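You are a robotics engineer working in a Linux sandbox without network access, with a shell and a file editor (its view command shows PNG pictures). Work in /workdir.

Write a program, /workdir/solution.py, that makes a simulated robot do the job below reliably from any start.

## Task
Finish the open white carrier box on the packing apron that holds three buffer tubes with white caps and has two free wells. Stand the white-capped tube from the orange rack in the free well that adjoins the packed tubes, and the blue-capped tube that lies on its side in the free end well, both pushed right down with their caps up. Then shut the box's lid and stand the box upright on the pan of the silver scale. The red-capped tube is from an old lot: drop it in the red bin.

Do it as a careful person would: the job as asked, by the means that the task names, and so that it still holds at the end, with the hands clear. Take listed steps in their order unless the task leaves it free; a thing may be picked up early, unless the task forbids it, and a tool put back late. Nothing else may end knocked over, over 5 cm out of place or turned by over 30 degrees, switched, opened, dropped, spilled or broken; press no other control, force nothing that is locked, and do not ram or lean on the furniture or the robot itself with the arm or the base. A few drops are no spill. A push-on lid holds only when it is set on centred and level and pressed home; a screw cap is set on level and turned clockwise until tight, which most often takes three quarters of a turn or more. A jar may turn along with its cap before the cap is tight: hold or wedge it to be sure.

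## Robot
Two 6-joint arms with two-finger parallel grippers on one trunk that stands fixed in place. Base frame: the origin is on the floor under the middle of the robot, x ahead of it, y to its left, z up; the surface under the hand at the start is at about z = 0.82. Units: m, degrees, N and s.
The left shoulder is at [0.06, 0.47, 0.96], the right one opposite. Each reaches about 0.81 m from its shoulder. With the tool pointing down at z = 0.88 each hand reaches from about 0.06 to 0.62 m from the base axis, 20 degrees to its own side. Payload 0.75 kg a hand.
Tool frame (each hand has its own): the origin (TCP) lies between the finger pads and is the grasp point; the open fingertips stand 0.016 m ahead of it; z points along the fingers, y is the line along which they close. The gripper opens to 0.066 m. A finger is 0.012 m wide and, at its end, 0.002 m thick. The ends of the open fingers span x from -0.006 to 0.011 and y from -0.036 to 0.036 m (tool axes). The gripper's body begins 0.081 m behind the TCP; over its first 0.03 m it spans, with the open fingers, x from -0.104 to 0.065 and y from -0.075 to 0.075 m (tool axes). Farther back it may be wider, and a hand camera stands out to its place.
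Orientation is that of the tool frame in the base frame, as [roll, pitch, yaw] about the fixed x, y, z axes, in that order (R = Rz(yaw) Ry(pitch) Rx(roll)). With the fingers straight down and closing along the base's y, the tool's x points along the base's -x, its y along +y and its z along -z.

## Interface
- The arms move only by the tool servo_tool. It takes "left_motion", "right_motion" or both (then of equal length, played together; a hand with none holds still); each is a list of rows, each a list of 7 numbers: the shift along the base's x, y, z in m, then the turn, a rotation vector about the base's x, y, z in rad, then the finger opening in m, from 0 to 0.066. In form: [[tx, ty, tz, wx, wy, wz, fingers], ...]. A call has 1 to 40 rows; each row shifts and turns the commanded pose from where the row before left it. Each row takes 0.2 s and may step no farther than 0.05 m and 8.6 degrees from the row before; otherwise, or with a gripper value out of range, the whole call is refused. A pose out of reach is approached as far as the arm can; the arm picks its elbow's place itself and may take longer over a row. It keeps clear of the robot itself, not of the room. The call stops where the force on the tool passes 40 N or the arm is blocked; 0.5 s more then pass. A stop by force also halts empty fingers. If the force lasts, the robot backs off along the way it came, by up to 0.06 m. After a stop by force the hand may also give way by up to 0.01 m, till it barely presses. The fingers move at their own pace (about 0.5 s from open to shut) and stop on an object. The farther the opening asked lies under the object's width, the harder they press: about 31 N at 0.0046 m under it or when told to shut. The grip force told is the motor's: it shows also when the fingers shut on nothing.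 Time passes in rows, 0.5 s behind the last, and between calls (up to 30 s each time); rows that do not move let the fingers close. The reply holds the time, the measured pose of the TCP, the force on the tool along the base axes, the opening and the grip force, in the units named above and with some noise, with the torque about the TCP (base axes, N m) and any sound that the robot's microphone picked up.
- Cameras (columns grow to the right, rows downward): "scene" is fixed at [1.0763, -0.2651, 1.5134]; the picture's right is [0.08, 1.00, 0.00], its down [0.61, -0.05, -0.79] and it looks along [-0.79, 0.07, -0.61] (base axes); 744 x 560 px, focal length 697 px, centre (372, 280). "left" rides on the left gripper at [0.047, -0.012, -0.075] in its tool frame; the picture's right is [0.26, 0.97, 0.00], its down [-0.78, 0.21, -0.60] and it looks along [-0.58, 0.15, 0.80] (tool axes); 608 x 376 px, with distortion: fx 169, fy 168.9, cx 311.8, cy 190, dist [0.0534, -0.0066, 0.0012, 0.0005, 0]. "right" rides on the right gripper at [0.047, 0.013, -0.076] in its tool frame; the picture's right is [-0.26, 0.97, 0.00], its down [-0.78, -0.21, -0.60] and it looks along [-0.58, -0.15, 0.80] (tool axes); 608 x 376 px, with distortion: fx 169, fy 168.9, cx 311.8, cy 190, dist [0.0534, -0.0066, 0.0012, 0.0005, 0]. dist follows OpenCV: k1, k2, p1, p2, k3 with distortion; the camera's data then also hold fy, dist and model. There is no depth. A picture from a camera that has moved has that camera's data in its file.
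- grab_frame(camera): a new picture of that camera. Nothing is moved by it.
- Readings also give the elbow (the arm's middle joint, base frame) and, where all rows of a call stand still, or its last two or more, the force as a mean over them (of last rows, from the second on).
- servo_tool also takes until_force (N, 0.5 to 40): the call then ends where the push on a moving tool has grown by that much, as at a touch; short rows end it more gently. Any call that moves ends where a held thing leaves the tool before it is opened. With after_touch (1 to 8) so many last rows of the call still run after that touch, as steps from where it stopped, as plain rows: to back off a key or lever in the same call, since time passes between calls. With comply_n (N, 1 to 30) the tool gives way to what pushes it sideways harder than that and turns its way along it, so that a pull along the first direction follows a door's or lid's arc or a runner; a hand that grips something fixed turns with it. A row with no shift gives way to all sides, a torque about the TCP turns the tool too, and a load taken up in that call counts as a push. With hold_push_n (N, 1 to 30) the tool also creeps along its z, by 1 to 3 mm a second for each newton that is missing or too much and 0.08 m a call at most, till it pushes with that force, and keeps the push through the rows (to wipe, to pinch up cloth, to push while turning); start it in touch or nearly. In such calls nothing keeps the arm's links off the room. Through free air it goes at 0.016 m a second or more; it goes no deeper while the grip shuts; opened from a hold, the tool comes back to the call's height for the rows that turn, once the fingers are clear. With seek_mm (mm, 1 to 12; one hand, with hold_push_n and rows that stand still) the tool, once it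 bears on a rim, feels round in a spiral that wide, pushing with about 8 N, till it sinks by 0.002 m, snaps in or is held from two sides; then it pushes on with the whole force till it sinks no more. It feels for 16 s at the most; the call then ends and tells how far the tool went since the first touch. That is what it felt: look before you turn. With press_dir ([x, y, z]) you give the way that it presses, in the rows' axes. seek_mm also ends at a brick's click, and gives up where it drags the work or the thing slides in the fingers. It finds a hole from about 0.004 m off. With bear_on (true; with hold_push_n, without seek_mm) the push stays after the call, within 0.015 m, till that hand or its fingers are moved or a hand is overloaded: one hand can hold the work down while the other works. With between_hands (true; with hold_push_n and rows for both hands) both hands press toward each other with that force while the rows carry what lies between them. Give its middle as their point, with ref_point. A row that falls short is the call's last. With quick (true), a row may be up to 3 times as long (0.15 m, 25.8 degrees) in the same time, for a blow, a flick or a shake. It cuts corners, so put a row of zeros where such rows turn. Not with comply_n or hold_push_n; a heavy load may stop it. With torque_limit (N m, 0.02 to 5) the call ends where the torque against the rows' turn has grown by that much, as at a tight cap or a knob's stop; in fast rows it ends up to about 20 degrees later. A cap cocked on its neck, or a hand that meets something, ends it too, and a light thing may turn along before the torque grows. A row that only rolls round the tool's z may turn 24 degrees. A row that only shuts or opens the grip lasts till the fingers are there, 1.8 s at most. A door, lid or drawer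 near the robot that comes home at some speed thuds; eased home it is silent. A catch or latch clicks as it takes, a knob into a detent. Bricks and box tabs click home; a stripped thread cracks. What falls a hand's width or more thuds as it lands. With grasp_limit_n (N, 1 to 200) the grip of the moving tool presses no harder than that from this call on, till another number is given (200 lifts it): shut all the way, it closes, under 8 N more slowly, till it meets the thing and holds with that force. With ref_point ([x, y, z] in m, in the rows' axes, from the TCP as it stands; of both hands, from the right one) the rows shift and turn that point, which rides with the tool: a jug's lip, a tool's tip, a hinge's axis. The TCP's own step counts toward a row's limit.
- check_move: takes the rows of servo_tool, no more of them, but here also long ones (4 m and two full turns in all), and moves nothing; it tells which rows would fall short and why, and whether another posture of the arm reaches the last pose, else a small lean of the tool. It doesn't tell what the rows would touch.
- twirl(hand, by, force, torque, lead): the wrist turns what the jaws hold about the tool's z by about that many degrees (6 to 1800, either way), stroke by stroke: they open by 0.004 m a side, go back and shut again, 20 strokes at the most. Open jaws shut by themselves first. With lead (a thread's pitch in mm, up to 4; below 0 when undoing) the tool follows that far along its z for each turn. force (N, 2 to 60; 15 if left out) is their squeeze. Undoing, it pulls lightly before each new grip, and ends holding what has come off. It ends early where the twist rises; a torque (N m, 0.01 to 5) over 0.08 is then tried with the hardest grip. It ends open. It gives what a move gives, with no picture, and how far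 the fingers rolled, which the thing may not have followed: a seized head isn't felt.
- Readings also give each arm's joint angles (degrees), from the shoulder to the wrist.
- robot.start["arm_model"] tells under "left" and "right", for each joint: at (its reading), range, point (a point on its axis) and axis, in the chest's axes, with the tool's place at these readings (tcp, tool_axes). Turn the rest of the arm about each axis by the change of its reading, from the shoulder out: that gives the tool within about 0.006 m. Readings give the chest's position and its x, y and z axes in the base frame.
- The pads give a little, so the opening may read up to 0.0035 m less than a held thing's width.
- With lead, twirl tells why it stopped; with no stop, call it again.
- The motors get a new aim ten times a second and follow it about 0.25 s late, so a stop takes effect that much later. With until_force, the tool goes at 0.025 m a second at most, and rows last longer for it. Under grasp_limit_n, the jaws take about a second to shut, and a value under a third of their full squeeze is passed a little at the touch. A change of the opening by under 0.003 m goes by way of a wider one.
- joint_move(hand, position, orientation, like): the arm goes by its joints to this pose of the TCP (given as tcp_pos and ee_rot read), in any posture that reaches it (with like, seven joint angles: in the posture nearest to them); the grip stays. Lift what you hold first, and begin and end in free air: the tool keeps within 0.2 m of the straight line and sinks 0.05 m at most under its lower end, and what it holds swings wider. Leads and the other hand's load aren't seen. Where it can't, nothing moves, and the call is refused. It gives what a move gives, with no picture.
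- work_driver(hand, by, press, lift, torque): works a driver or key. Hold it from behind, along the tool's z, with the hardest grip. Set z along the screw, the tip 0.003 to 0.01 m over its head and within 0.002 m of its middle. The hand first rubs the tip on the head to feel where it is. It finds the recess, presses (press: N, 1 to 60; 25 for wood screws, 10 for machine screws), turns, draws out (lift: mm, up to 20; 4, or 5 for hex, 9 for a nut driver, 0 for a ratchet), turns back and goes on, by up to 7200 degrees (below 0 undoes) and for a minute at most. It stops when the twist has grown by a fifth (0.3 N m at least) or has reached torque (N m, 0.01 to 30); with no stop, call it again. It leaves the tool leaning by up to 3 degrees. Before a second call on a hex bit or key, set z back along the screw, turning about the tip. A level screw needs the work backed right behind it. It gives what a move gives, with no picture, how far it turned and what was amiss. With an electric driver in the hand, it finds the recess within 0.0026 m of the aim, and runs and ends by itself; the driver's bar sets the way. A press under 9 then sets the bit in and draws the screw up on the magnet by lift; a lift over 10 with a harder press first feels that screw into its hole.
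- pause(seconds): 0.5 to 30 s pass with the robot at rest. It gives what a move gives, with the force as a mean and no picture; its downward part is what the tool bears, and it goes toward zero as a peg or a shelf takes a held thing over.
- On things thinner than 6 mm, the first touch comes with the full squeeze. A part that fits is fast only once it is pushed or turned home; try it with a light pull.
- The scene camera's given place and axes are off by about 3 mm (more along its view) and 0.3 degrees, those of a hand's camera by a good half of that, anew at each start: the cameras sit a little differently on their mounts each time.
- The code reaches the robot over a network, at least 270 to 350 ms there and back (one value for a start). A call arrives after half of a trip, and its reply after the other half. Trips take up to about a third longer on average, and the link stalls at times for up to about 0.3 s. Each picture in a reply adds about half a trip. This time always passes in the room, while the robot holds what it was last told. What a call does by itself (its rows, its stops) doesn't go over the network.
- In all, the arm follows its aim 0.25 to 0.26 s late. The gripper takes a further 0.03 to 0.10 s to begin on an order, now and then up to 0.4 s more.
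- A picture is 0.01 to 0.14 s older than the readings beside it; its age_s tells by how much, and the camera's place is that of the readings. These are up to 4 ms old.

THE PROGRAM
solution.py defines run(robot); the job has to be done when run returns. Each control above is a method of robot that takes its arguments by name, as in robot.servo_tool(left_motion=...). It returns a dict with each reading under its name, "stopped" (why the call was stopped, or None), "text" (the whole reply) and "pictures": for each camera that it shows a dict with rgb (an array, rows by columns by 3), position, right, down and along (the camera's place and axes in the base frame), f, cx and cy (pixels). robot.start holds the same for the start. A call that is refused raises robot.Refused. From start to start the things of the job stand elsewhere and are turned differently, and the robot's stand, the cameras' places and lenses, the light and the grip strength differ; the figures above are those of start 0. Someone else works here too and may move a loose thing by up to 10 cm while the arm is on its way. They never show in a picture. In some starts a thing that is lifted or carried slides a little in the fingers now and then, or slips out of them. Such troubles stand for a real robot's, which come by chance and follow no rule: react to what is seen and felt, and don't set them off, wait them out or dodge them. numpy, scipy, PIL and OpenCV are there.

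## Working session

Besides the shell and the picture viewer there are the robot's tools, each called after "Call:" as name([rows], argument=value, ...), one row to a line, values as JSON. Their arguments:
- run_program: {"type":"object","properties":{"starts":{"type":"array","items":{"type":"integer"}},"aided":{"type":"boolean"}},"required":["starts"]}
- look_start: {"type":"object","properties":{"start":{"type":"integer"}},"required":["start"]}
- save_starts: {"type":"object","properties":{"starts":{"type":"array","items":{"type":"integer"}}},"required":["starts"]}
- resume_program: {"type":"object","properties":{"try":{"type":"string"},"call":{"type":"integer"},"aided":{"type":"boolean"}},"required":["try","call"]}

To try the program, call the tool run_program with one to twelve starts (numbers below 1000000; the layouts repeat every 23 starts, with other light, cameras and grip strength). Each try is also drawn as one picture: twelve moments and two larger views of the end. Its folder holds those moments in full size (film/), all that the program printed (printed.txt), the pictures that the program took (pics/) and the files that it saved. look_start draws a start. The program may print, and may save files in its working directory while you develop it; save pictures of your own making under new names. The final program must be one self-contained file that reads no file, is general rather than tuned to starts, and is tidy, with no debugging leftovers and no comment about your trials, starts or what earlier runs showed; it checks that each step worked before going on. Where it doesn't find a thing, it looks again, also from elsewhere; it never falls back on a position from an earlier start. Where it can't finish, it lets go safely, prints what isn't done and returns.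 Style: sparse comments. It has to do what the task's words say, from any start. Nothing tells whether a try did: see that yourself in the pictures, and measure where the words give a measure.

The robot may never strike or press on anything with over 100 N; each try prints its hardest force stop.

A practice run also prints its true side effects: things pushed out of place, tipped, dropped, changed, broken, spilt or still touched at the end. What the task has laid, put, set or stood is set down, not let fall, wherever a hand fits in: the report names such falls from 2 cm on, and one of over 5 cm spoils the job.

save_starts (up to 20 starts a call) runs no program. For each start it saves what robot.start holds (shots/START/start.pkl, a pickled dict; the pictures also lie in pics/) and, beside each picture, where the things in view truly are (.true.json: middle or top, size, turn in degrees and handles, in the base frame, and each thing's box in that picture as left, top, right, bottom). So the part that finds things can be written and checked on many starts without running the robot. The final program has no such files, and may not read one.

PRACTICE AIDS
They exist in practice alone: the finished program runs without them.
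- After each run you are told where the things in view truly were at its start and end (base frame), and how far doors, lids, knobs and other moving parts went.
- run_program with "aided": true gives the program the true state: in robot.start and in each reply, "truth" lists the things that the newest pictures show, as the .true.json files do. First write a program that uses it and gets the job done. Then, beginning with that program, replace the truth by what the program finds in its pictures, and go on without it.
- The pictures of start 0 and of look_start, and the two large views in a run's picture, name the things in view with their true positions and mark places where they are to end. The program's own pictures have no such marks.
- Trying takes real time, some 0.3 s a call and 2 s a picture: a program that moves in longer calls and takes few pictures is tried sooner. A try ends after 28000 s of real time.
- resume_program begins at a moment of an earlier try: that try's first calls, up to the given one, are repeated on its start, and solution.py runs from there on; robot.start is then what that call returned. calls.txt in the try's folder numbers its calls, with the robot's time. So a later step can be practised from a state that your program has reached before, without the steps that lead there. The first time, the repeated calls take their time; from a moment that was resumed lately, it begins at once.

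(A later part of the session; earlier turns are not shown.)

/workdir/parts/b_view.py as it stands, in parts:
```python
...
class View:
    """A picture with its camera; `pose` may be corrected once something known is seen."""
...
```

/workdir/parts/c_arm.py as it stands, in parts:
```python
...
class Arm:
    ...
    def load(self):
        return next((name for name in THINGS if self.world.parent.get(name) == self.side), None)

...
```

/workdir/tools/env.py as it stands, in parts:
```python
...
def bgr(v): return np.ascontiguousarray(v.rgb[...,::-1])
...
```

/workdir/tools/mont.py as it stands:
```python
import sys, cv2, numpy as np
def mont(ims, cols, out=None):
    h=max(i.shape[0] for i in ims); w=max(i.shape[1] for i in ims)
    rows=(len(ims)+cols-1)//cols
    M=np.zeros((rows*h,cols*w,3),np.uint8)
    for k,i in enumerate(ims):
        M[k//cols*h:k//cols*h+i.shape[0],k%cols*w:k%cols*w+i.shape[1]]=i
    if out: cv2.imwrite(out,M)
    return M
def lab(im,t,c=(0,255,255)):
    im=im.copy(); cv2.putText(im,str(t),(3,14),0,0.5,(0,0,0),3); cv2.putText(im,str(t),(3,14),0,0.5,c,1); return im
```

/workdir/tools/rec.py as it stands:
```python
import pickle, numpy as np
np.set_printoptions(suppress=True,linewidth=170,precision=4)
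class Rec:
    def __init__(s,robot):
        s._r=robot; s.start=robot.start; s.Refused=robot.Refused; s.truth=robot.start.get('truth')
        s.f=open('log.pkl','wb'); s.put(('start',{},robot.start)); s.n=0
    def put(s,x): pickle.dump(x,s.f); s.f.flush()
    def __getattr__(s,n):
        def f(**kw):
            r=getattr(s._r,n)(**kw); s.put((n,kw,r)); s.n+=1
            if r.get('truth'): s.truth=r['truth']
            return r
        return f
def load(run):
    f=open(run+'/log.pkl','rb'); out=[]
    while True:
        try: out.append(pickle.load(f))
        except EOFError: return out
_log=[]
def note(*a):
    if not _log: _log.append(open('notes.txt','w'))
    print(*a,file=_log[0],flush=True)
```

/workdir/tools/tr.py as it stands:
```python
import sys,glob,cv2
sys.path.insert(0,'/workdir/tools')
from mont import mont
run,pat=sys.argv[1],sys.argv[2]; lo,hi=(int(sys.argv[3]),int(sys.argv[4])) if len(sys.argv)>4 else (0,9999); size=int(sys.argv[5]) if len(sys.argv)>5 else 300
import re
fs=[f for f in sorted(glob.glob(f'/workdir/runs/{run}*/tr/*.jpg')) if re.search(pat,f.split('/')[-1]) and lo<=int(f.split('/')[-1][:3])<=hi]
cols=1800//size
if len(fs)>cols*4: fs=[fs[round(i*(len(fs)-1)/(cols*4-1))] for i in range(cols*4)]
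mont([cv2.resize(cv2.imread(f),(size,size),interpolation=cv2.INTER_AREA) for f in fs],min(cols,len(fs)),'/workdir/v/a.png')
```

```bash
cd /workdir && grep -v "route\|miss" runs/018_start2/notes.txt | cut -c1-170 | head -40; echo; grep -v "route\|miss" runs/018_start4/notes.txt | cut -c1-200 | head -130
```

```text
  see 0 l left 0.85/0.85 n54 [0.6 0.3 0.6 -0.1 0.0 0.1]  
  see 0 r right 0.87/0.83 n54 [1.4 -0.3 -4.1 0.1 -0.0 -0.1]  
HUNT 0 s rack 0.66 (0.641 -0.222 86) | 0.66 (0.641 -0.222 -94) | 0.34 (0.637 -0.273 86) | 0.34 (0.637 -0.273 -94)
  see 0 s rack 0.75/0.75 n134 [2.0 0.2 -4.4 0.0 0.3 -0.1]  
HUNT 0 s bin 0.49 (0.290 -0.433 28) | 0.41 (0.289 -0.431 -152) | 0.28 (0.265 -0.426 -62) | 0.22 (0.265 -0.426 118)
  see 0 s bin 0.64/0.64 n85 [0.0 2.3 -0.5 -0.0 -0.1 -0.2]  
HUNT 0 s spare box 0.74 (0.545 -0.054 0) | 0.51 (0.575 0.205 0) | 0.44 (0.549 -0.055 176) | 0.37 (0.509 -0.388 -5)
  see 0 s spare box 0.83/0.83 n132 [0.1 -1.6 0.7 0.0 0.1 0.0]  
HUNT 0 s scale 0.43 (0.561 0.419 180) | 0.29 (0.562 0.520 -3) | 0.26 (0.572 0.544 -91) | 0.25 (0.597 0.636 -1)
PLAN look there 146.27 ['left', '']
PLAN look there 120.90 ['left', '']
PLAN look there 0.83 ['left', '']
HUNT 3 l scale 0.20 (0.336 -0.205 -96) | 0.15 (0.333 -0.082 82) | 0.14 (0.347 -0.079 71) | 0.11 (0.340 -0.069 116)
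PLAN look there 0.41 ['left', '']
  see 5 l rack 0.51/0.50 n134 [-16.8 18.7 -4.6 -0.7 -0.9 -3.1]  
HUNT 5 l scale 0.22 (0.474 0.015 -1) | 0.18 (0.473 -0.040 2) | 0.15 (0.439 0.018 -89) | 0.15 (0.449 0.035 22)
PLAN look there 0.47 ['right', '']
HUNT 8 r scale 0.45 (0.354 -0.233 -1) | 0.16 (0.354 -0.193 -0) | 0.16 (0.482 0.068 -1) | 0.15 (0.482 0.078 0)
PLAN look there 0.22 ['right', '']
  see 10 r rack 0.54/0.53 n134 [1.4 -14.0 -0.7 -1.1 0.5 0.4]  
HUNT 10 r scale 0.41 (0.341 -0.230 -1) | 0.35 (0.341 -0.230 -1) | 0.24 (0.341 -0.231 -2) | 0.24 (0.340 -0.229 0)
  see 10 r scale 0.47/0.47 n125 [0.1 0.0 0.8 0.3 0.2 0.0]  
PLAN look there 0.99 ['right', '']
  see 12 r scale 0.44/0.41 n122 [-3.8 -4.2 3.0 -0.5 -0.1 0.0]  REJECT
HUNT 12 r box 0.46 (0.397 0.028 -0) | 0.18 (0.396 0.027 174) | 0.12 (0.373 0.052 -75) | 0.02 (0.369 0.029 178)
PLAN look there 1.25 ['left', '']
HUNT 15 l box 0.62 (0.403 0.033 -1) | 0.48 (0.403 0.033 -1) | 0.47 (0.403 0.033 -0) | 0.38 (0.403 0.033 179)
  see 15 l box 0.61/0.61 n204 [-0.0 0.1 0.5 -0.3 0.1 0.1]  
STEP pack 15 96.0
PLAN look there 2.03 ['right', '']
  see 18 r rack 0.54/0.52 n134 [11.6 3.8 5.8 0.1 -1.2 -0.5]  
  see 18 r white 0.26/0.24 n54 [1.5 0.3 0.4 0.2 -0.0 -0.1]  REJECT
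  see 20 s rack 0.76/0.76 n134 [0.6 0.1 -1.2 0.0 0.2 -0.0]  
  see 20 s scale 0.51/0.46 n128 [3.0 -1.4 -4.1 -0.2 0.0 0.6]  
  see 20 s box 0.77/0.75 n170 [-8.0 -5.5 -0.3 -0.1 0.2 0.5]  
HUNT 20 s white-capped tube 0.50 (0.534 -0.327 177) | 0.50 (0.647 0.398 -84) | 0.48 (0.556 0.297 -5) | 0.47 (0.573 -0.330 -12)
PLAN look there 76191105.30 ['right', '']
PLAN look there 742791573514230659340044353929216.00 ['left', '']
PLAN look there 1.25 ['right', '']
  see 22 r scale 0.44/0.43 n128 [1.6 -4.4 4.2 -1.0 -0.1 0.1]  

  see 0 l left 0.86/0.84 n54 [-0.8 -0.6 3.2 0.0 0.0 0.1]  
  see 0 r right 0.81/0.79 n54 [-1.2 -0.3 -1.9 -0.0 -0.1 0.1]  
HUNT 0 s rack 0.59 (0.636 -0.117 86) | 0.59 (0.636 -0.117 -94) | 0.18 (0.333 -0.317 -94) | 0.18 (0.333 -0.317 86)
  see 0 s rack 0.63/0.63 n134 [2.5 -0.1 -2.8 0.0 0.3 0.1]  
HUNT 0 s bin 0.54 (0.362 -0.348 -4) | 0.51 (0.362 -0.347 176) | 0.45 (0.363 -0.350 177) | 0.31 (0.345 -0.329 -94)
  see 0 s bin 0.64/0.64 n85 [-0.1 1.3 -0.8 -0.1 -0.1 -0.0]  
HUNT 0 s spare box 0.71 (0.541 0.048 0) | 0.60 (0.541 0.049 -179) | 0.51 (0.569 0.298 0) | 0.45 (0.569 0.306 -180)
  see 0 s spare box 0.78/0.78 n116 [-0.2 1.9 -0.2 -0.0 -0.0 0.0]  
HUNT 0 s scale 0.60 (0.341 -0.130 -0) | 0.33 (0.551 0.470 -88) | 0.22 (0.598 0.308 -176) | 0.21 (0.487 0.645 90)
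  see 0 s scale 0.75/0.75 n128 [0.7 -2.3 0.7 0.2 0.0 0.1]  
PLAN look there 0.88 ['right', '']
  see 3 r scale 0.53/0.52 n128 [1.1 20.0 -7.2 3.0 0.2 0.3]  
HUNT 3 r box 0.49 (0.394 0.129 1) | 0.25 (0.394 0.129 180) | 0.12 (0.392 0.128 179) | 0.04 (0.491 0.319 -96)
PLAN look there 1.16 ['left', '']
HUNT 6 l box 0.69 (0.405 0.130 1) | 0.51 (0.402 0.131 2) | 0.32 (0.403 0.130 -179) | 0.26 (0.420 0.131 -180)
  see 6 l box 0.67/0.66 n204 [-0.1 0.1 -0.1 0.9 -1.7 0.0]  
STEP pack 6 59.5
PLAN look there 2.90 ['right', '']
  see 9 r rack 0.54/0.53 n134 [-3.1 -2.8 0.6 0.3 -0.4 -0.0]  
  see 9 r white 0.33/0.32 n52 [1.2 0.2 0.5 0.2 -0.1 -0.1]  
PLAN take the white-capped tube 0.79 ['right', 'h60 l55', '']
  see 11 r rack 0.51/0.50 n82 [2.1 1.9 -0.7 0.4 0.1 0.1]  
  see 11 r white 0.39/0.38 n54 [0.2 0.3 0.3 0.0 -0.0 0.0]  
  see 13 r white 0.25/0.24 n56 [0.7 0.3 1.3 0.1 -0.1 -0.0]  REJECT
TROUBLE Lost('the white-capped tube is not where it was')
  see 15 s rack 0.63/0.63 n134 [0.5 0.0 -0.3 0.0 0.2 -0.0]  
  see 15 s scale 0.76/0.76 n93 [-0.1 0.0 0.0 0.1 0.0 -0.2]  
  see 15 s box 0.69/0.67 n172 [-9.4 -0.8 -0.0 -0.2 0.1 -1.4]  
HUNT 15 s white-capped tube 0.53 (0.402 0.229 90) | 0.52 (0.497 -0.272 167) | 0.50 (0.719 -0.171 -84) | 0.50 (0.533 -0.281 -14)
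PLAN look there 1.20 ['left', '']
  see 17 l box 0.77/0.75 n210 [2.8 -1.9 -1.2 0.4 0.6 0.0]  
HUNT 17 l white-capped tube 
PLAN look there 55.50 ['right', '']
PLAN look there 2.15 ['right', '']
  see 20 r rack 0.45/0.45 n134 [-0.4 -1.4 0.1 -0.1 0.0 0.0]  
HUNT 20 r white-capped tube 0.40 (0.575 -0.240 88) | 0.33 (0.553 0.289 89) | 0.32 (0.703 -0.143 113) | 0.29 (0.554 0.296 -89)
PLAN look there 219528953311892960.00 ['right', '']
PLAN look there 13000010649624.91 ['left', '']
PLAN look there 3.72 ['right', '']
  see 22 r rack 0.50/0.50 n101 [-0.3 -1.8 1.3 -0.2 -0.1 -0.0]  
HUNT 22 r white-capped tube 0.41 (0.563 -0.352 -101) | 0.36 (0.570 -0.318 88) | 0.34 (0.569 -0.306 88) | 0.33 (0.571 -0.291 90)
PLAN look there 821920910528570.00 ['right', '']
PLAN look there 17154851009073138.00 ['right', '']
PLAN look there 2.93 ['right', '']
  see 24 r rack 0.51/0.51 n132 [1.1 0.6 -0.6 -0.1 0.2 0.2]  
HUNT 24 r white-capped tube 0.42 (0.569 -0.273 -99) | 0.39 (0.572 -0.233 92) | 0.36 (0.564 -0.344 -99) | 0.33 (0.628 -0.560 -174)
PLAN look there 15759645661697080.00 ['right', '']
PLAN look there 1.02 ['right', '']
  see 26 r scale 0.54/0.53 n128 [-2.3 2.2 -0.7 0.4 0.1 0.2]  
  see 26 r box 0.46/0.45 n224 [0.2 0.4 -0.2 -0.3 -0.2 0.1]  
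HUNT 26 r white-capped tube 0.52 (0.491 -0.293 88) | 0.41 (0.484 -0.326 -102) | 0.36 (0.489 -0.316 -88) | 0.33 (0.478 -0.317 -100)
PLAN look there 12.55 ['right', '']
PLAN look there 3.35 ['left', '']
  see 29 l rack 0.51/0.51 n134 [0.4 -2.6 1.9 -0.1 -0.1 0.3]  
HUNT 29 l white-capped tube 0.40 (0.554 0.251 178) | 0.38 (0.561 0.529 -95) | 0.37 (0.562 0.564 87) | 0.36 (0.590 0.377 8)
PLAN look there 21323736349810.83 ['left', '']
PLAN look there 213166016156243.53 ['left', '']
PLAN look there 0.47 ['right', '']
  see 32 r scale 0.57/0.55 n104 [-3.9 0.2 -1.2 0.0 0.5 0.3]  
  see 32 r box 0.58/0.58 n117 [-0.6 0.2 -0.2 -0.1 -0.2 0.1]  
HUNT 32 r white-capped tube 0.32 (0.422 -0.007 106) | 0.27 (0.288 -0.177 -88) | 0.26 (0.425 -0.053 -8) | 0.26 (0.283 -0.140 91)
PLAN look there 1.68 ['right', '']
  see 34 r rack 0.47/0.47 n96 [-1.0 -1.1 1.4 -0.1 0.1 -0.1]  
HUNT 34 r white-capped tube 0.41 (0.428 -0.042 -83) | 0.35 (0.427 -0.042 -84) | 0.19 (0.414 -0.041 -102) | 0.16 (0.421 -0.024 -82)
PLAN look there 3.14 ['right', '']
  see 36 r rack 0.55/0.55 n134 [-1.0 -0.4 -1.0 -0.1 0.4 0.1]  
HUNT 36 r white-capped tube 0.41 (0.565 -0.321 -97) | 0.41 (0.569 -0.277 87) | 0.33 (0.500 -0.220 176) | 0.32 (0.571 -0.265 -98)
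PLAN look there 0.46 ['left', '']
  see 39 l rack 0.43/0.43 n134 [2.5 -0.7 -2.3 0.1 -0.4 0.1]  
  see 39 l box 0.66/0.66 n219 [-0.7 -1.2 -0.5 -0.1 0.1 -0.1]  
HUNT 39 l white-capped tube 0.56 (0.429 -0.043 -83) | 0.53 (0.425 -0.011 102) | 0.33 (0.563 -0.055 146) | 0.32 (0.327 -0.065 176)
PLAN look there 2.05 ['left', '']
  see 41 l rack 0.57/0.57 n134 [-0.4 -1.2 1.6 0.0 -0.0 -0.1]  
HUNT 41 l white-capped tube 0.55 (0.429 -0.044 -84) | 0.54 (0.429 -0.044 -84) | 0.31 (0.424 -0.009 103) | 0.27 (0.421 -0.012 92)
  see 41 l white 0.69/0.68 n84 [0.2 0.4 0.1 -0.5 -0.0 0.1]  
PLAN take the white-capped tube 0.43 ['right', 'h96 l20', '']
  see 44 r white 0.45/0.44 n84 [0.2 -3.5 -0.1 -0.2 0.1 -0.3]  
  see 46 r white 0.45/0.45 n84 [0.5 -0.2 0.2 -0.3 -0.0 -0.0]  
  see 48 r scale 0.41/0.41 n82 [-0.5 0.6 -1.2 0.1 -0.1 -0.1]  REJECT
  see 48 r white 0.46/0.46 n84 [0.4 -0.3 0.4 -0.1 -0.0 -0.0]  
gripped 0.0114 [1.4 -1.8 13.1]
  see 55 r white 0.51/0.51 n47 [-1.0 -0.0 -0.7 0.1 3.2 0.0] wide 
held [2.4 -0.0 12.5] 70.88328528473136
PLAN put the white-capped tube in 0.16 [20]
  see 57 r box 0.51/0.51 n124 [-0.8 1.9 1.6 0.1 0.0 0.4]  
  see 57 r white 0.55/0.54 n47 [-0.7 -0.0 0.2 -0.1 0.4 0.0]  
tip [-1.4 -2.6 62.1] [-2.4  0.7] held [2.5 -0.0 11.8] [([0.4, 0.113, 0.905], 6, 35.0)] [([0.4, 0.13, 0.845], 0, -90.0), ([0.417, 0.13, 0.883], 120.0, None)]
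PLAN watch the box 0.60 ['', -100, 50, -135, 0.16]
  see 59 l rack 0.45/0.45 n134 [0.5 -1.4 0.1 0.2 -0.2 0.2]  
  see 59 l box 0.73/0.72 n179 [-1.0 -1.7 1.0 0.1 0.6 -0.1]  
  see 62 r box 0.53/0.53 n119 [-0.2 0.1 0.1 -0.0 0.1 0.1]  
  see 62 l box 0.75/0.74 n179 [-0.3 0.3 -0.4 0.2 0.2 -0.4]  
  see 62 r white 0.55/0.55 n47 [-0.6 0.0 0.0 -0.1 -0.4 0.0]  
  see 62 l white 0.67/0.63 n49 [0.6 -0.1 -0.3 -0.1 -3.8 0.1]  
tip [2.4 1.1 60.9] [-6.5 -1.1] held [2.8 0.0 11.1] [([0.401, 0.116, 0.904], 7, 35.0)] [([0.4, 0.13, 0.845], 0, -90.0), ([0.417, 0.13, 0.883], 120.0, None)]
  see 65 r box 0.54/0.53 n160 [0.3 0.4 0.3 -0.0 0.2 0.0]  
  see 65 l box 0.76/0.76 n165 [-0.3 -0.2 0.1 0.1 0.1 -0.2]  
  see 65 r white 0.56/0.56 n32 [-0.5 -0.1 0.5 0.0 0.3 0.0] wide 
  see 65 l white 0.83/0.83 n37 [0.7 0.1 -0.0 0.1 -0.8 0.0]  
tip [-0.8 -0.4 45.0] [-3.1 -0. ] held [2.3 -0.1 11.2] [([0.398, 0.115, 0.888], 3, 35.0)] [([0.4, 0.13, 0.845], 0, -90.0), ([0.417, 0.13, 0.883], 120.0, None)]
  see 73 r box 0.55/0.54 n151 [-0.0 -0.6 0.3 -0.0 0.0 0.1]  
  see 73 l box 0.77/0.77 n154 [-0.2 -0.5 0.2 0.2 0.1 -0.1]  
  see 73 r white 0.43/0.43 n22 [-0.0 -0.0 0.1 -0.1 0.0 -0.0]  
  see 73 l white 0.64/0.64 n38 [0.1 0.0 -0.0 0.1 -0.4 0.0]  
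tip [1.0 1.0 36.2] [-3.3 -0.3] held [2.2 -0.1 11.2] [([0.4, 0.115, 0.879], 3, 35.0)] [([0.4, 0.129, 0.845], 0, -90.0), ([0.417, 0.129, 0.883], 120.0, None)]
  see 80 r box 0.58/0.56 n143 [0.6 0.4 1.9 0.2 -0.3 -0.0]  
  see 80 l box 0.77/0.76 n155 [-0.1 -0.5 0.1 0.2 0.1 0.1]  
  see 80 r white 0.42/0.42 n18 [-0.0 -0.1 0.0 -0.0 0.0 -0.0]  
  see 80 l white 0.64/0.64 n37 [0.1 0.0 0.0 0.0 -0.0 0.0]  
tip [-0.1 -1.1 32.8] [-2.8  0.2] held [2.2 -0.1 11.2] [([0.399, 0.113, 0.876], 2, 34.0)] [([0.4, 0.129, 0.845], 0, -90.0), ([0.417, 0.129, 0.883], 120.0, None)]
  see 84 r box 0.53/0.51 n158 [-0.4 -0.7 -1.5 -0.1 0.2 0.1]  
  see 84 l box 0.76/0.76 n156 [0.0 -0.2 -0.0 0.1 0.0 -0.0]  
  see 84 r white 0.47/0.47 n23 [-0.2 -0.0 -0.0 -0.2 0.8 -0.0] wide 
  see 84 l white 0.57/0.55 n48 [0.5 0.5 -3.4 1.5 -1.2 0.0] wide 
tip [0.2 2.3 34.0] [-2.9 -1.5] held [5.0 0.0 12.8] [([0.399, 0.115, 0.88], 2, 35.0)] [([0.4, 0.129, 0.845], 0, -90.0), ([0.417, 0.129, 0.883], 120.0, None)]
  see 87 r box 0.62/0.61 n143 [0.0 -0.2 0.2 0.0 -0.2 0.2]  
  see 87 l box 0.76/0.76 n154 [0.0 -0.3 0.1 0.1 0.1 -0.0]  
  see 87 r white 0.48/0.47 n15 [-0.1 -0.0 3.0 0.2 2.3 0.0] wide 
  see 87 l white 0.67/0.67 n40 [0.4 -0.0 0.2 0.2 -1.9 0.0]  
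tip [-1.1 0.2 31.7] [-2.3 -0.2] held [2.0 -0.1 11.7] [([0.398, 0.113, 0.875], 2, 35.0)] [([0.4, 0.128, 0.845], 0, -90.0), ([0.417, 0.128, 0.883], 120.0, None)]
  see 90 r box 0.54/0.54 n129 [0.0 -0.3 -0.3 -0.2 0.1 0.2]  
  see 90 l box 0.73/0.73 n181 [0.0 -0.1 -0.1 0.1 0.0 -0.1]  
  see 90 r white 0.48/0.47 n46 [-0.3 -0.1 -0.1 -1.4 1.9 -0.0]  
  see 90 l white 0.74/0.73 n48 [-0.1 0.0 -0.2 0.1 -1.8 0.1]  
tip [0.2 -0.4 60.5] [-3.2  1.2] held [2.4 -0.1 11.3] [([0.4, 0.114, 0.903], 3, 35.0)] [([0.4, 0.128, 0.845], 0, -90.0), ([0.417, 0.128, 0.883], 120.0, None)]
  see 93 r box 0.51/0.51 n164 [-0.1 0.1 0.3 -0.0 0.1 0.2]  
  see 93 l box 0.75/0.75 n170 [-0.0 -0.1 0.0 0.1 -0.0 -0.1]  
  see 93 r white 0.57/0.57 n36 [-0.1 -0.1 0.1 -0.3 0.1 0.0]  
  see 93 l white 0.75/0.75 n44 [0.4 0.1 -0.1 0.1 -0.4 0.0]  
tip [-0.2 1.4 48.0] [-3.  -0.4] held [2.4 -0.2 11.4] [([0.399, 0.115, 0.891], 2, 35.0)] [([0.4, 0.128, 0.845], 0, -90.0), ([0.417, 0.128, 0.883], 120.0, None)]
```

```bash
cd /workdir && python - <<'E'
exec(open('tools/env.py').read())
fs=sorted(glob.glob('runs/018_start2/tr/018*'))+sorted(glob.glob('runs/018_start4/tr/009*'))+sorted(glob.glob('runs/018_start4/tr/01[13]*white*'))+sorted(glob.glob('runs/017_start20/tr/021*'))
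ims=[cv2.imread(f) for f in fs]
mont(ims,4,'v/a.png')
ims=[]
for r,k in (('018_start2',18),('018_start4',9),('018_start4',11),('018_start4',13),('018_start4',3),('018_start2',12)):
    L=load('runs/'+r); p=list(L[k][2]['pictures'].values())[0]; ims.append(bgr(View(p)))
mont(ims,3,'v/b.png')
E
```

```text
(no output)
```

View /workdir/v/a.png

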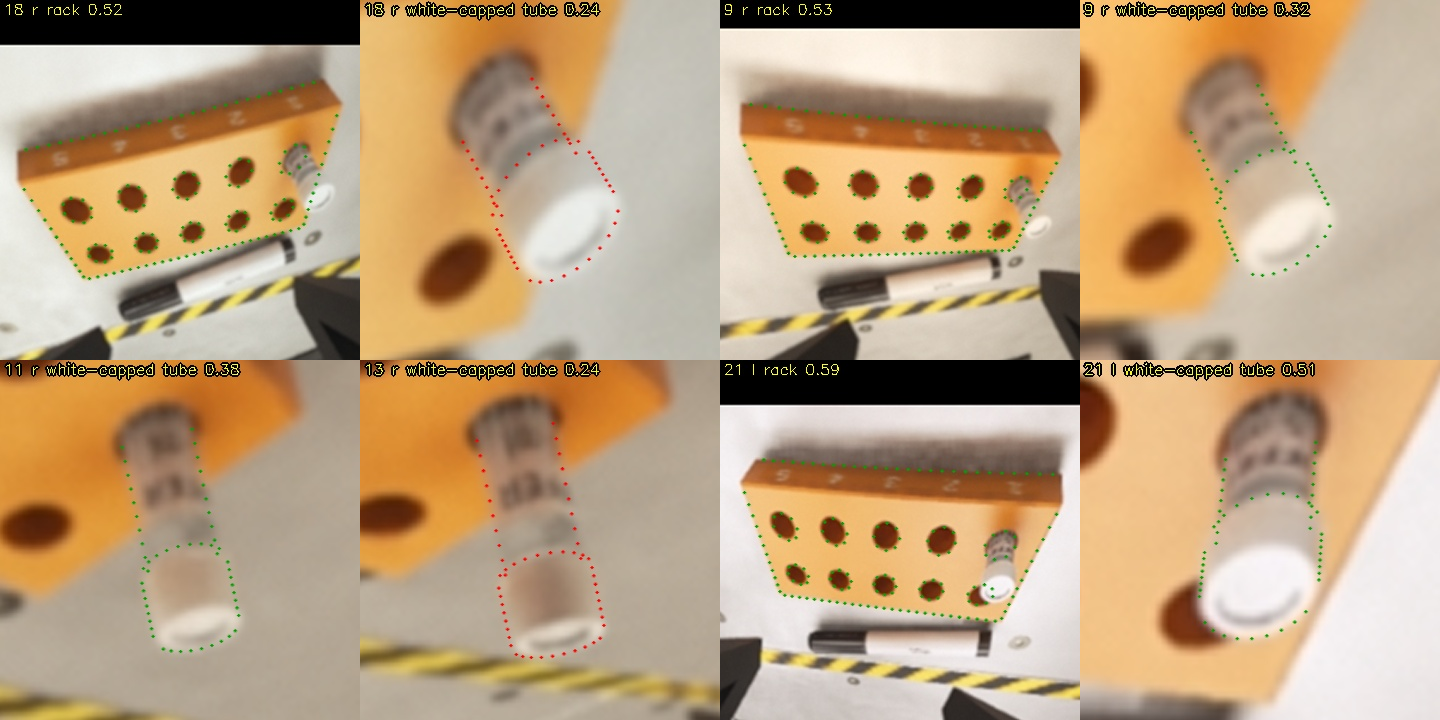

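View /workdir/v/b.png

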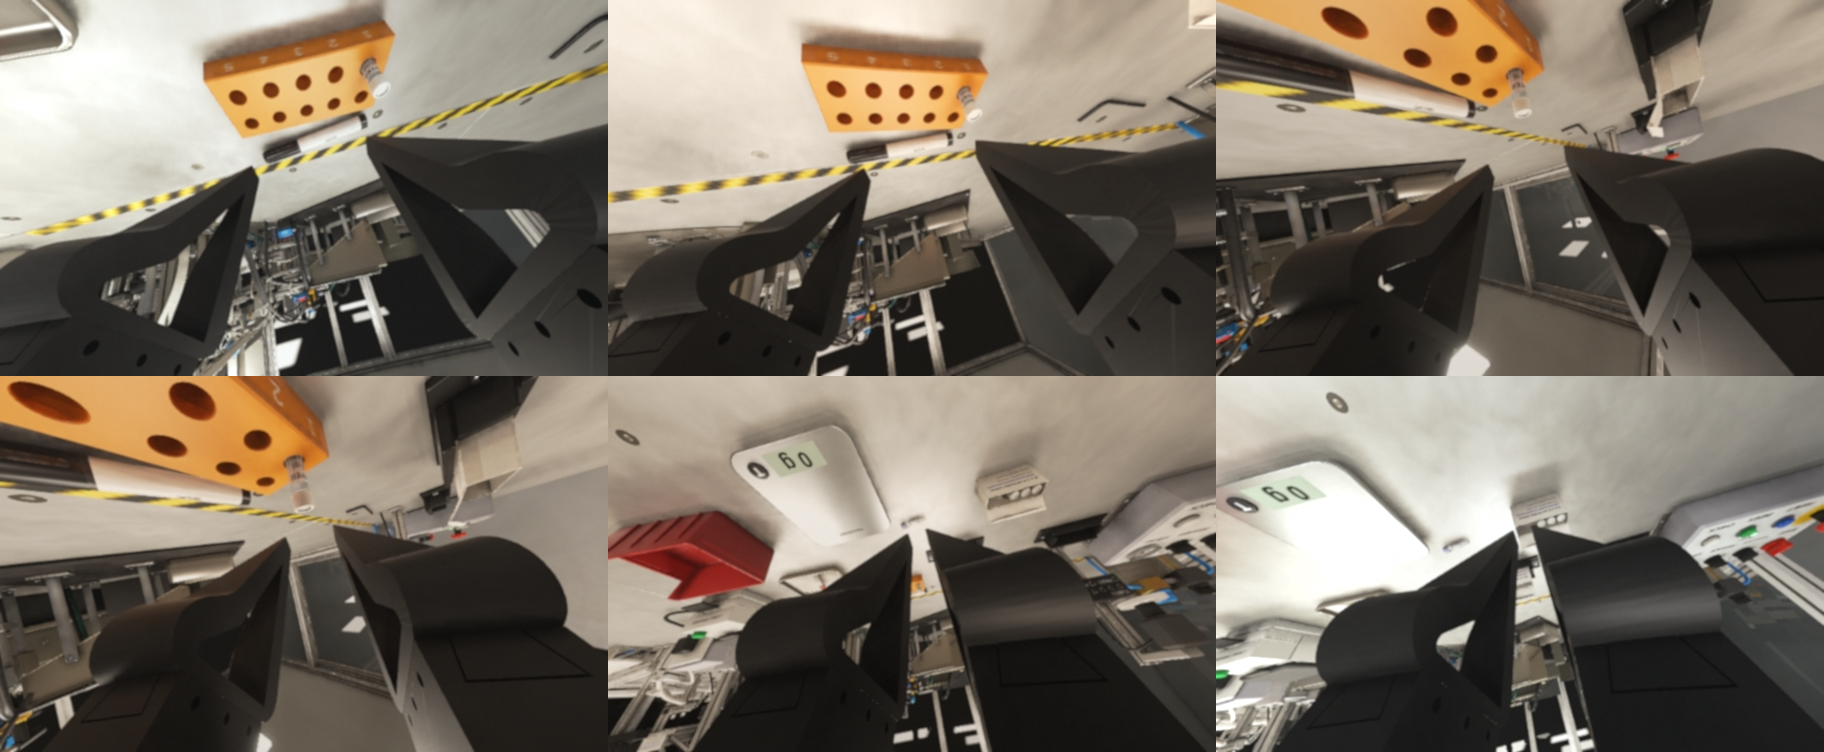

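```bash
cd /workdir && awk '/see 57 r box/{p=1} p' runs/018_start4/notes.txt | grep -v "route\|  see" | cut -c1-150 | head -90; python tools/tr.py 018_start4 'white|box' 62 87 225
```

```text
tip [-1.4 -2.6 62.1] [-2.4  0.7] held [2.5 -0.0 11.8] [([0.4, 0.113, 0.905], 6, 35.0)] [([0.4, 0.13, 0.845], 0, -90.0), ([0.417, 0.13, 0.883], 120.0, 
PLAN watch the box 0.60 ['', -100, 50, -135, 0.16]
tip [2.4 1.1 60.9] [-6.5 -1.1] held [2.8 0.0 11.1] [([0.401, 0.116, 0.904], 7, 35.0)] [([0.4, 0.13, 0.845], 0, -90.0), ([0.417, 0.13, 0.883], 120.0, N
tip [-0.8 -0.4 45.0] [-3.1 -0. ] held [2.3 -0.1 11.2] [([0.398, 0.115, 0.888], 3, 35.0)] [([0.4, 0.13, 0.845], 0, -90.0), ([0.417, 0.13, 0.883], 120.0
    miss r [-0.7 0.2 5.2] 
    miss r [1.1 -0.6 1.2] 
    miss r [1.1 0.2 0.7] 
    miss r [0.6 -2.0 -0.5] 
    miss r [0.8 0.4 1.2] 
tip [1.0 1.0 36.2] [-3.3 -0.3] held [2.2 -0.1 11.2] [([0.4, 0.115, 0.879], 3, 35.0)] [([0.4, 0.129, 0.845], 0, -90.0), ([0.417, 0.129, 0.883], 120.0, 
    miss r [1.0 1.0 0.7] 
    miss r [-0.4 -1.0 -2.6] 
    miss r [-0.5 -0.9 -1.3] 
    miss r [-0.0 -0.9 -0.9] 
    miss r [1.1 0.6 2.4] 
tip [-0.1 -1.1 32.8] [-2.8  0.2] held [2.2 -0.1 11.2] [([0.399, 0.113, 0.876], 2, 34.0)] [([0.4, 0.129, 0.845], 0, -90.0), ([0.417, 0.129, 0.883], 120
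    miss r [-0.1 -1.1 -2.7] 
    miss r [0.2 -0.7 0.7] 
    miss r [-0.3 0.3 0.3] 
tip [0.2 2.3 34.0] [-2.9 -1.5] held [5.0 0.0 12.8] [([0.399, 0.115, 0.88], 2, 35.0)] [([0.4, 0.129, 0.845], 0, -90.0), ([0.417, 0.129, 0.883], 120.0, 
tip [-1.1 0.2 31.7] [-2.3 -0.2] held [2.0 -0.1 11.7] [([0.398, 0.113, 0.875], 2, 35.0)] [([0.4, 0.128, 0.845], 0, -90.0), ([0.417, 0.128, 0.883], 120.
tip [0.2 -0.4 60.5] [-3.2  1.2] held [2.4 -0.1 11.3] [([0.4, 0.114, 0.903], 3, 35.0)] [([0.4, 0.128, 0.845], 0, -90.0), ([0.417, 0.128, 0.883], 120.0,
tip [-0.2 1.4 48.0] [-3.  -0.4] held [2.4 -0.2 11.4] [([0.399, 0.115, 0.891], 2, 35.0)] [([0.4, 0.128, 0.845], 0, -90.0), ([0.417, 0.128, 0.883], 120.
    miss r [0.1 -0.8 3.2] 
    miss r [0.5 0.0 -0.5] 
    miss r [-1.1 -1.3 -1.8] 
    miss r [-0.8 -0.5 -0.8] 
    miss r [-0.3 2.3 3.8] 
tip [0.8 -1.1 34.9] [-3.3  0.2] held [2.2 -0.3 11.1] [([0.4, 0.113, 0.878], 2, 35.0)] [([0.4, 0.128, 0.845], 0, -90.0), ([0.417, 0.128, 0.883], 120.0,
    miss r [0.8 -1.1 -0.6] 
    miss r [0.4 1.6 1.3] 
    miss r [0.6 -0.3 0.7] 
    miss r [-0.6 -0.1 -1.8] 
    miss r [0.6 -0.4 1.1] 
tip [0.4 -0.4 36.3] [-2.9  0.1] held [2.2 -0.3 11.1] [([0.4, 0.113, 0.879], 2, 35.0)] [([0.4, 0.128, 0.845], 0, -90.0), ([0.417, 0.128, 0.883], 120.0,
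tip [-0.7 -0.7 28.4] [-1.6  0.1] held [2.1 -0.3 11.9] [([0.399, 0.113, 0.871], 2, 35.0)] [([0.4, 0.128, 0.845], 0, -90.0), ([0.417, 0.128, 0.883], 120
IN after 2
PLAN look there 0.72 ['left', '']
SEATED 0.7672379475346679 [0.2 -0.0 1.7 0.0 0.1 0.0] [([0.401, 0.113, 0.845], 0, 36.0)] [([0.4, 0.128, 0.845], 0, -90.0), ([0.417, 0.128, 0.883], 120.
STEP pack 119 413.3
HUNT 121 s blue-capped tube 0.43 (0.534 -0.284 -16) | 0.37 (0.717 -0.131 96) | 0.29 (0.508 -0.276 161) | 0.29 (0.530 -0.285 174)
PLAN look there 296074320.46 ['right', '']
PLAN look there inf ['left', '']
PLAN look there 1.24 ['left', '']
HUNT 123 l blue-capped tube 
PLAN look there 0.41 ['left', '']
HUNT 125 l blue-capped tube 
PLAN look there 0.47 ['right', '']
HUNT 128 r blue-capped tube 0.17 (0.272 -0.143 90) | 0.06 (0.271 -0.137 -138) | 0.05 (0.266 -0.148 -131) | 0.05 (0.272 -0.133 91)
PLAN look there 0.29 ['left', '']
HUNT 131 l blue-capped tube 
PLAN look there 0.30 ['right', '']
HUNT 134 r blue-capped tube 
PLAN look there 4.05 ['right', '']
HUNT 136 r blue-capped tube -0.12 (0.699 -0.011 -1) | -0.38 (0.700 -0.011 -180) | -0.41 (0.700 -0.012 90) | -0.44 (0.700 -0.012 45)
PLAN look there 3.36 ['left', '']
HUNT 139 l blue-capped tube 
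PLAN look there 3.04 ['right', '']
HUNT 142 r blue-capped tube 
PLAN look there 3.22 ['left', '']
HUNT 145 l blue-capped tube 0.24 (0.657 0.592 94) | 0.19 (0.656 0.597 151) | 0.17 (0.657 0.594 -57) | 0.16 (0.654 0.595 32)
PLAN look there 2.90 ['right', '']
HUNT 148 r blue-capped tube 0.14 (0.563 -0.238 113) | 0.14 (0.557 -0.237 -29) | 0.11 (0.556 -0.236 149) | 0.10 (0.550 -0.238 -161)
TROUBLE Failed('the blue-capped tube is nowhere to be seen')
```

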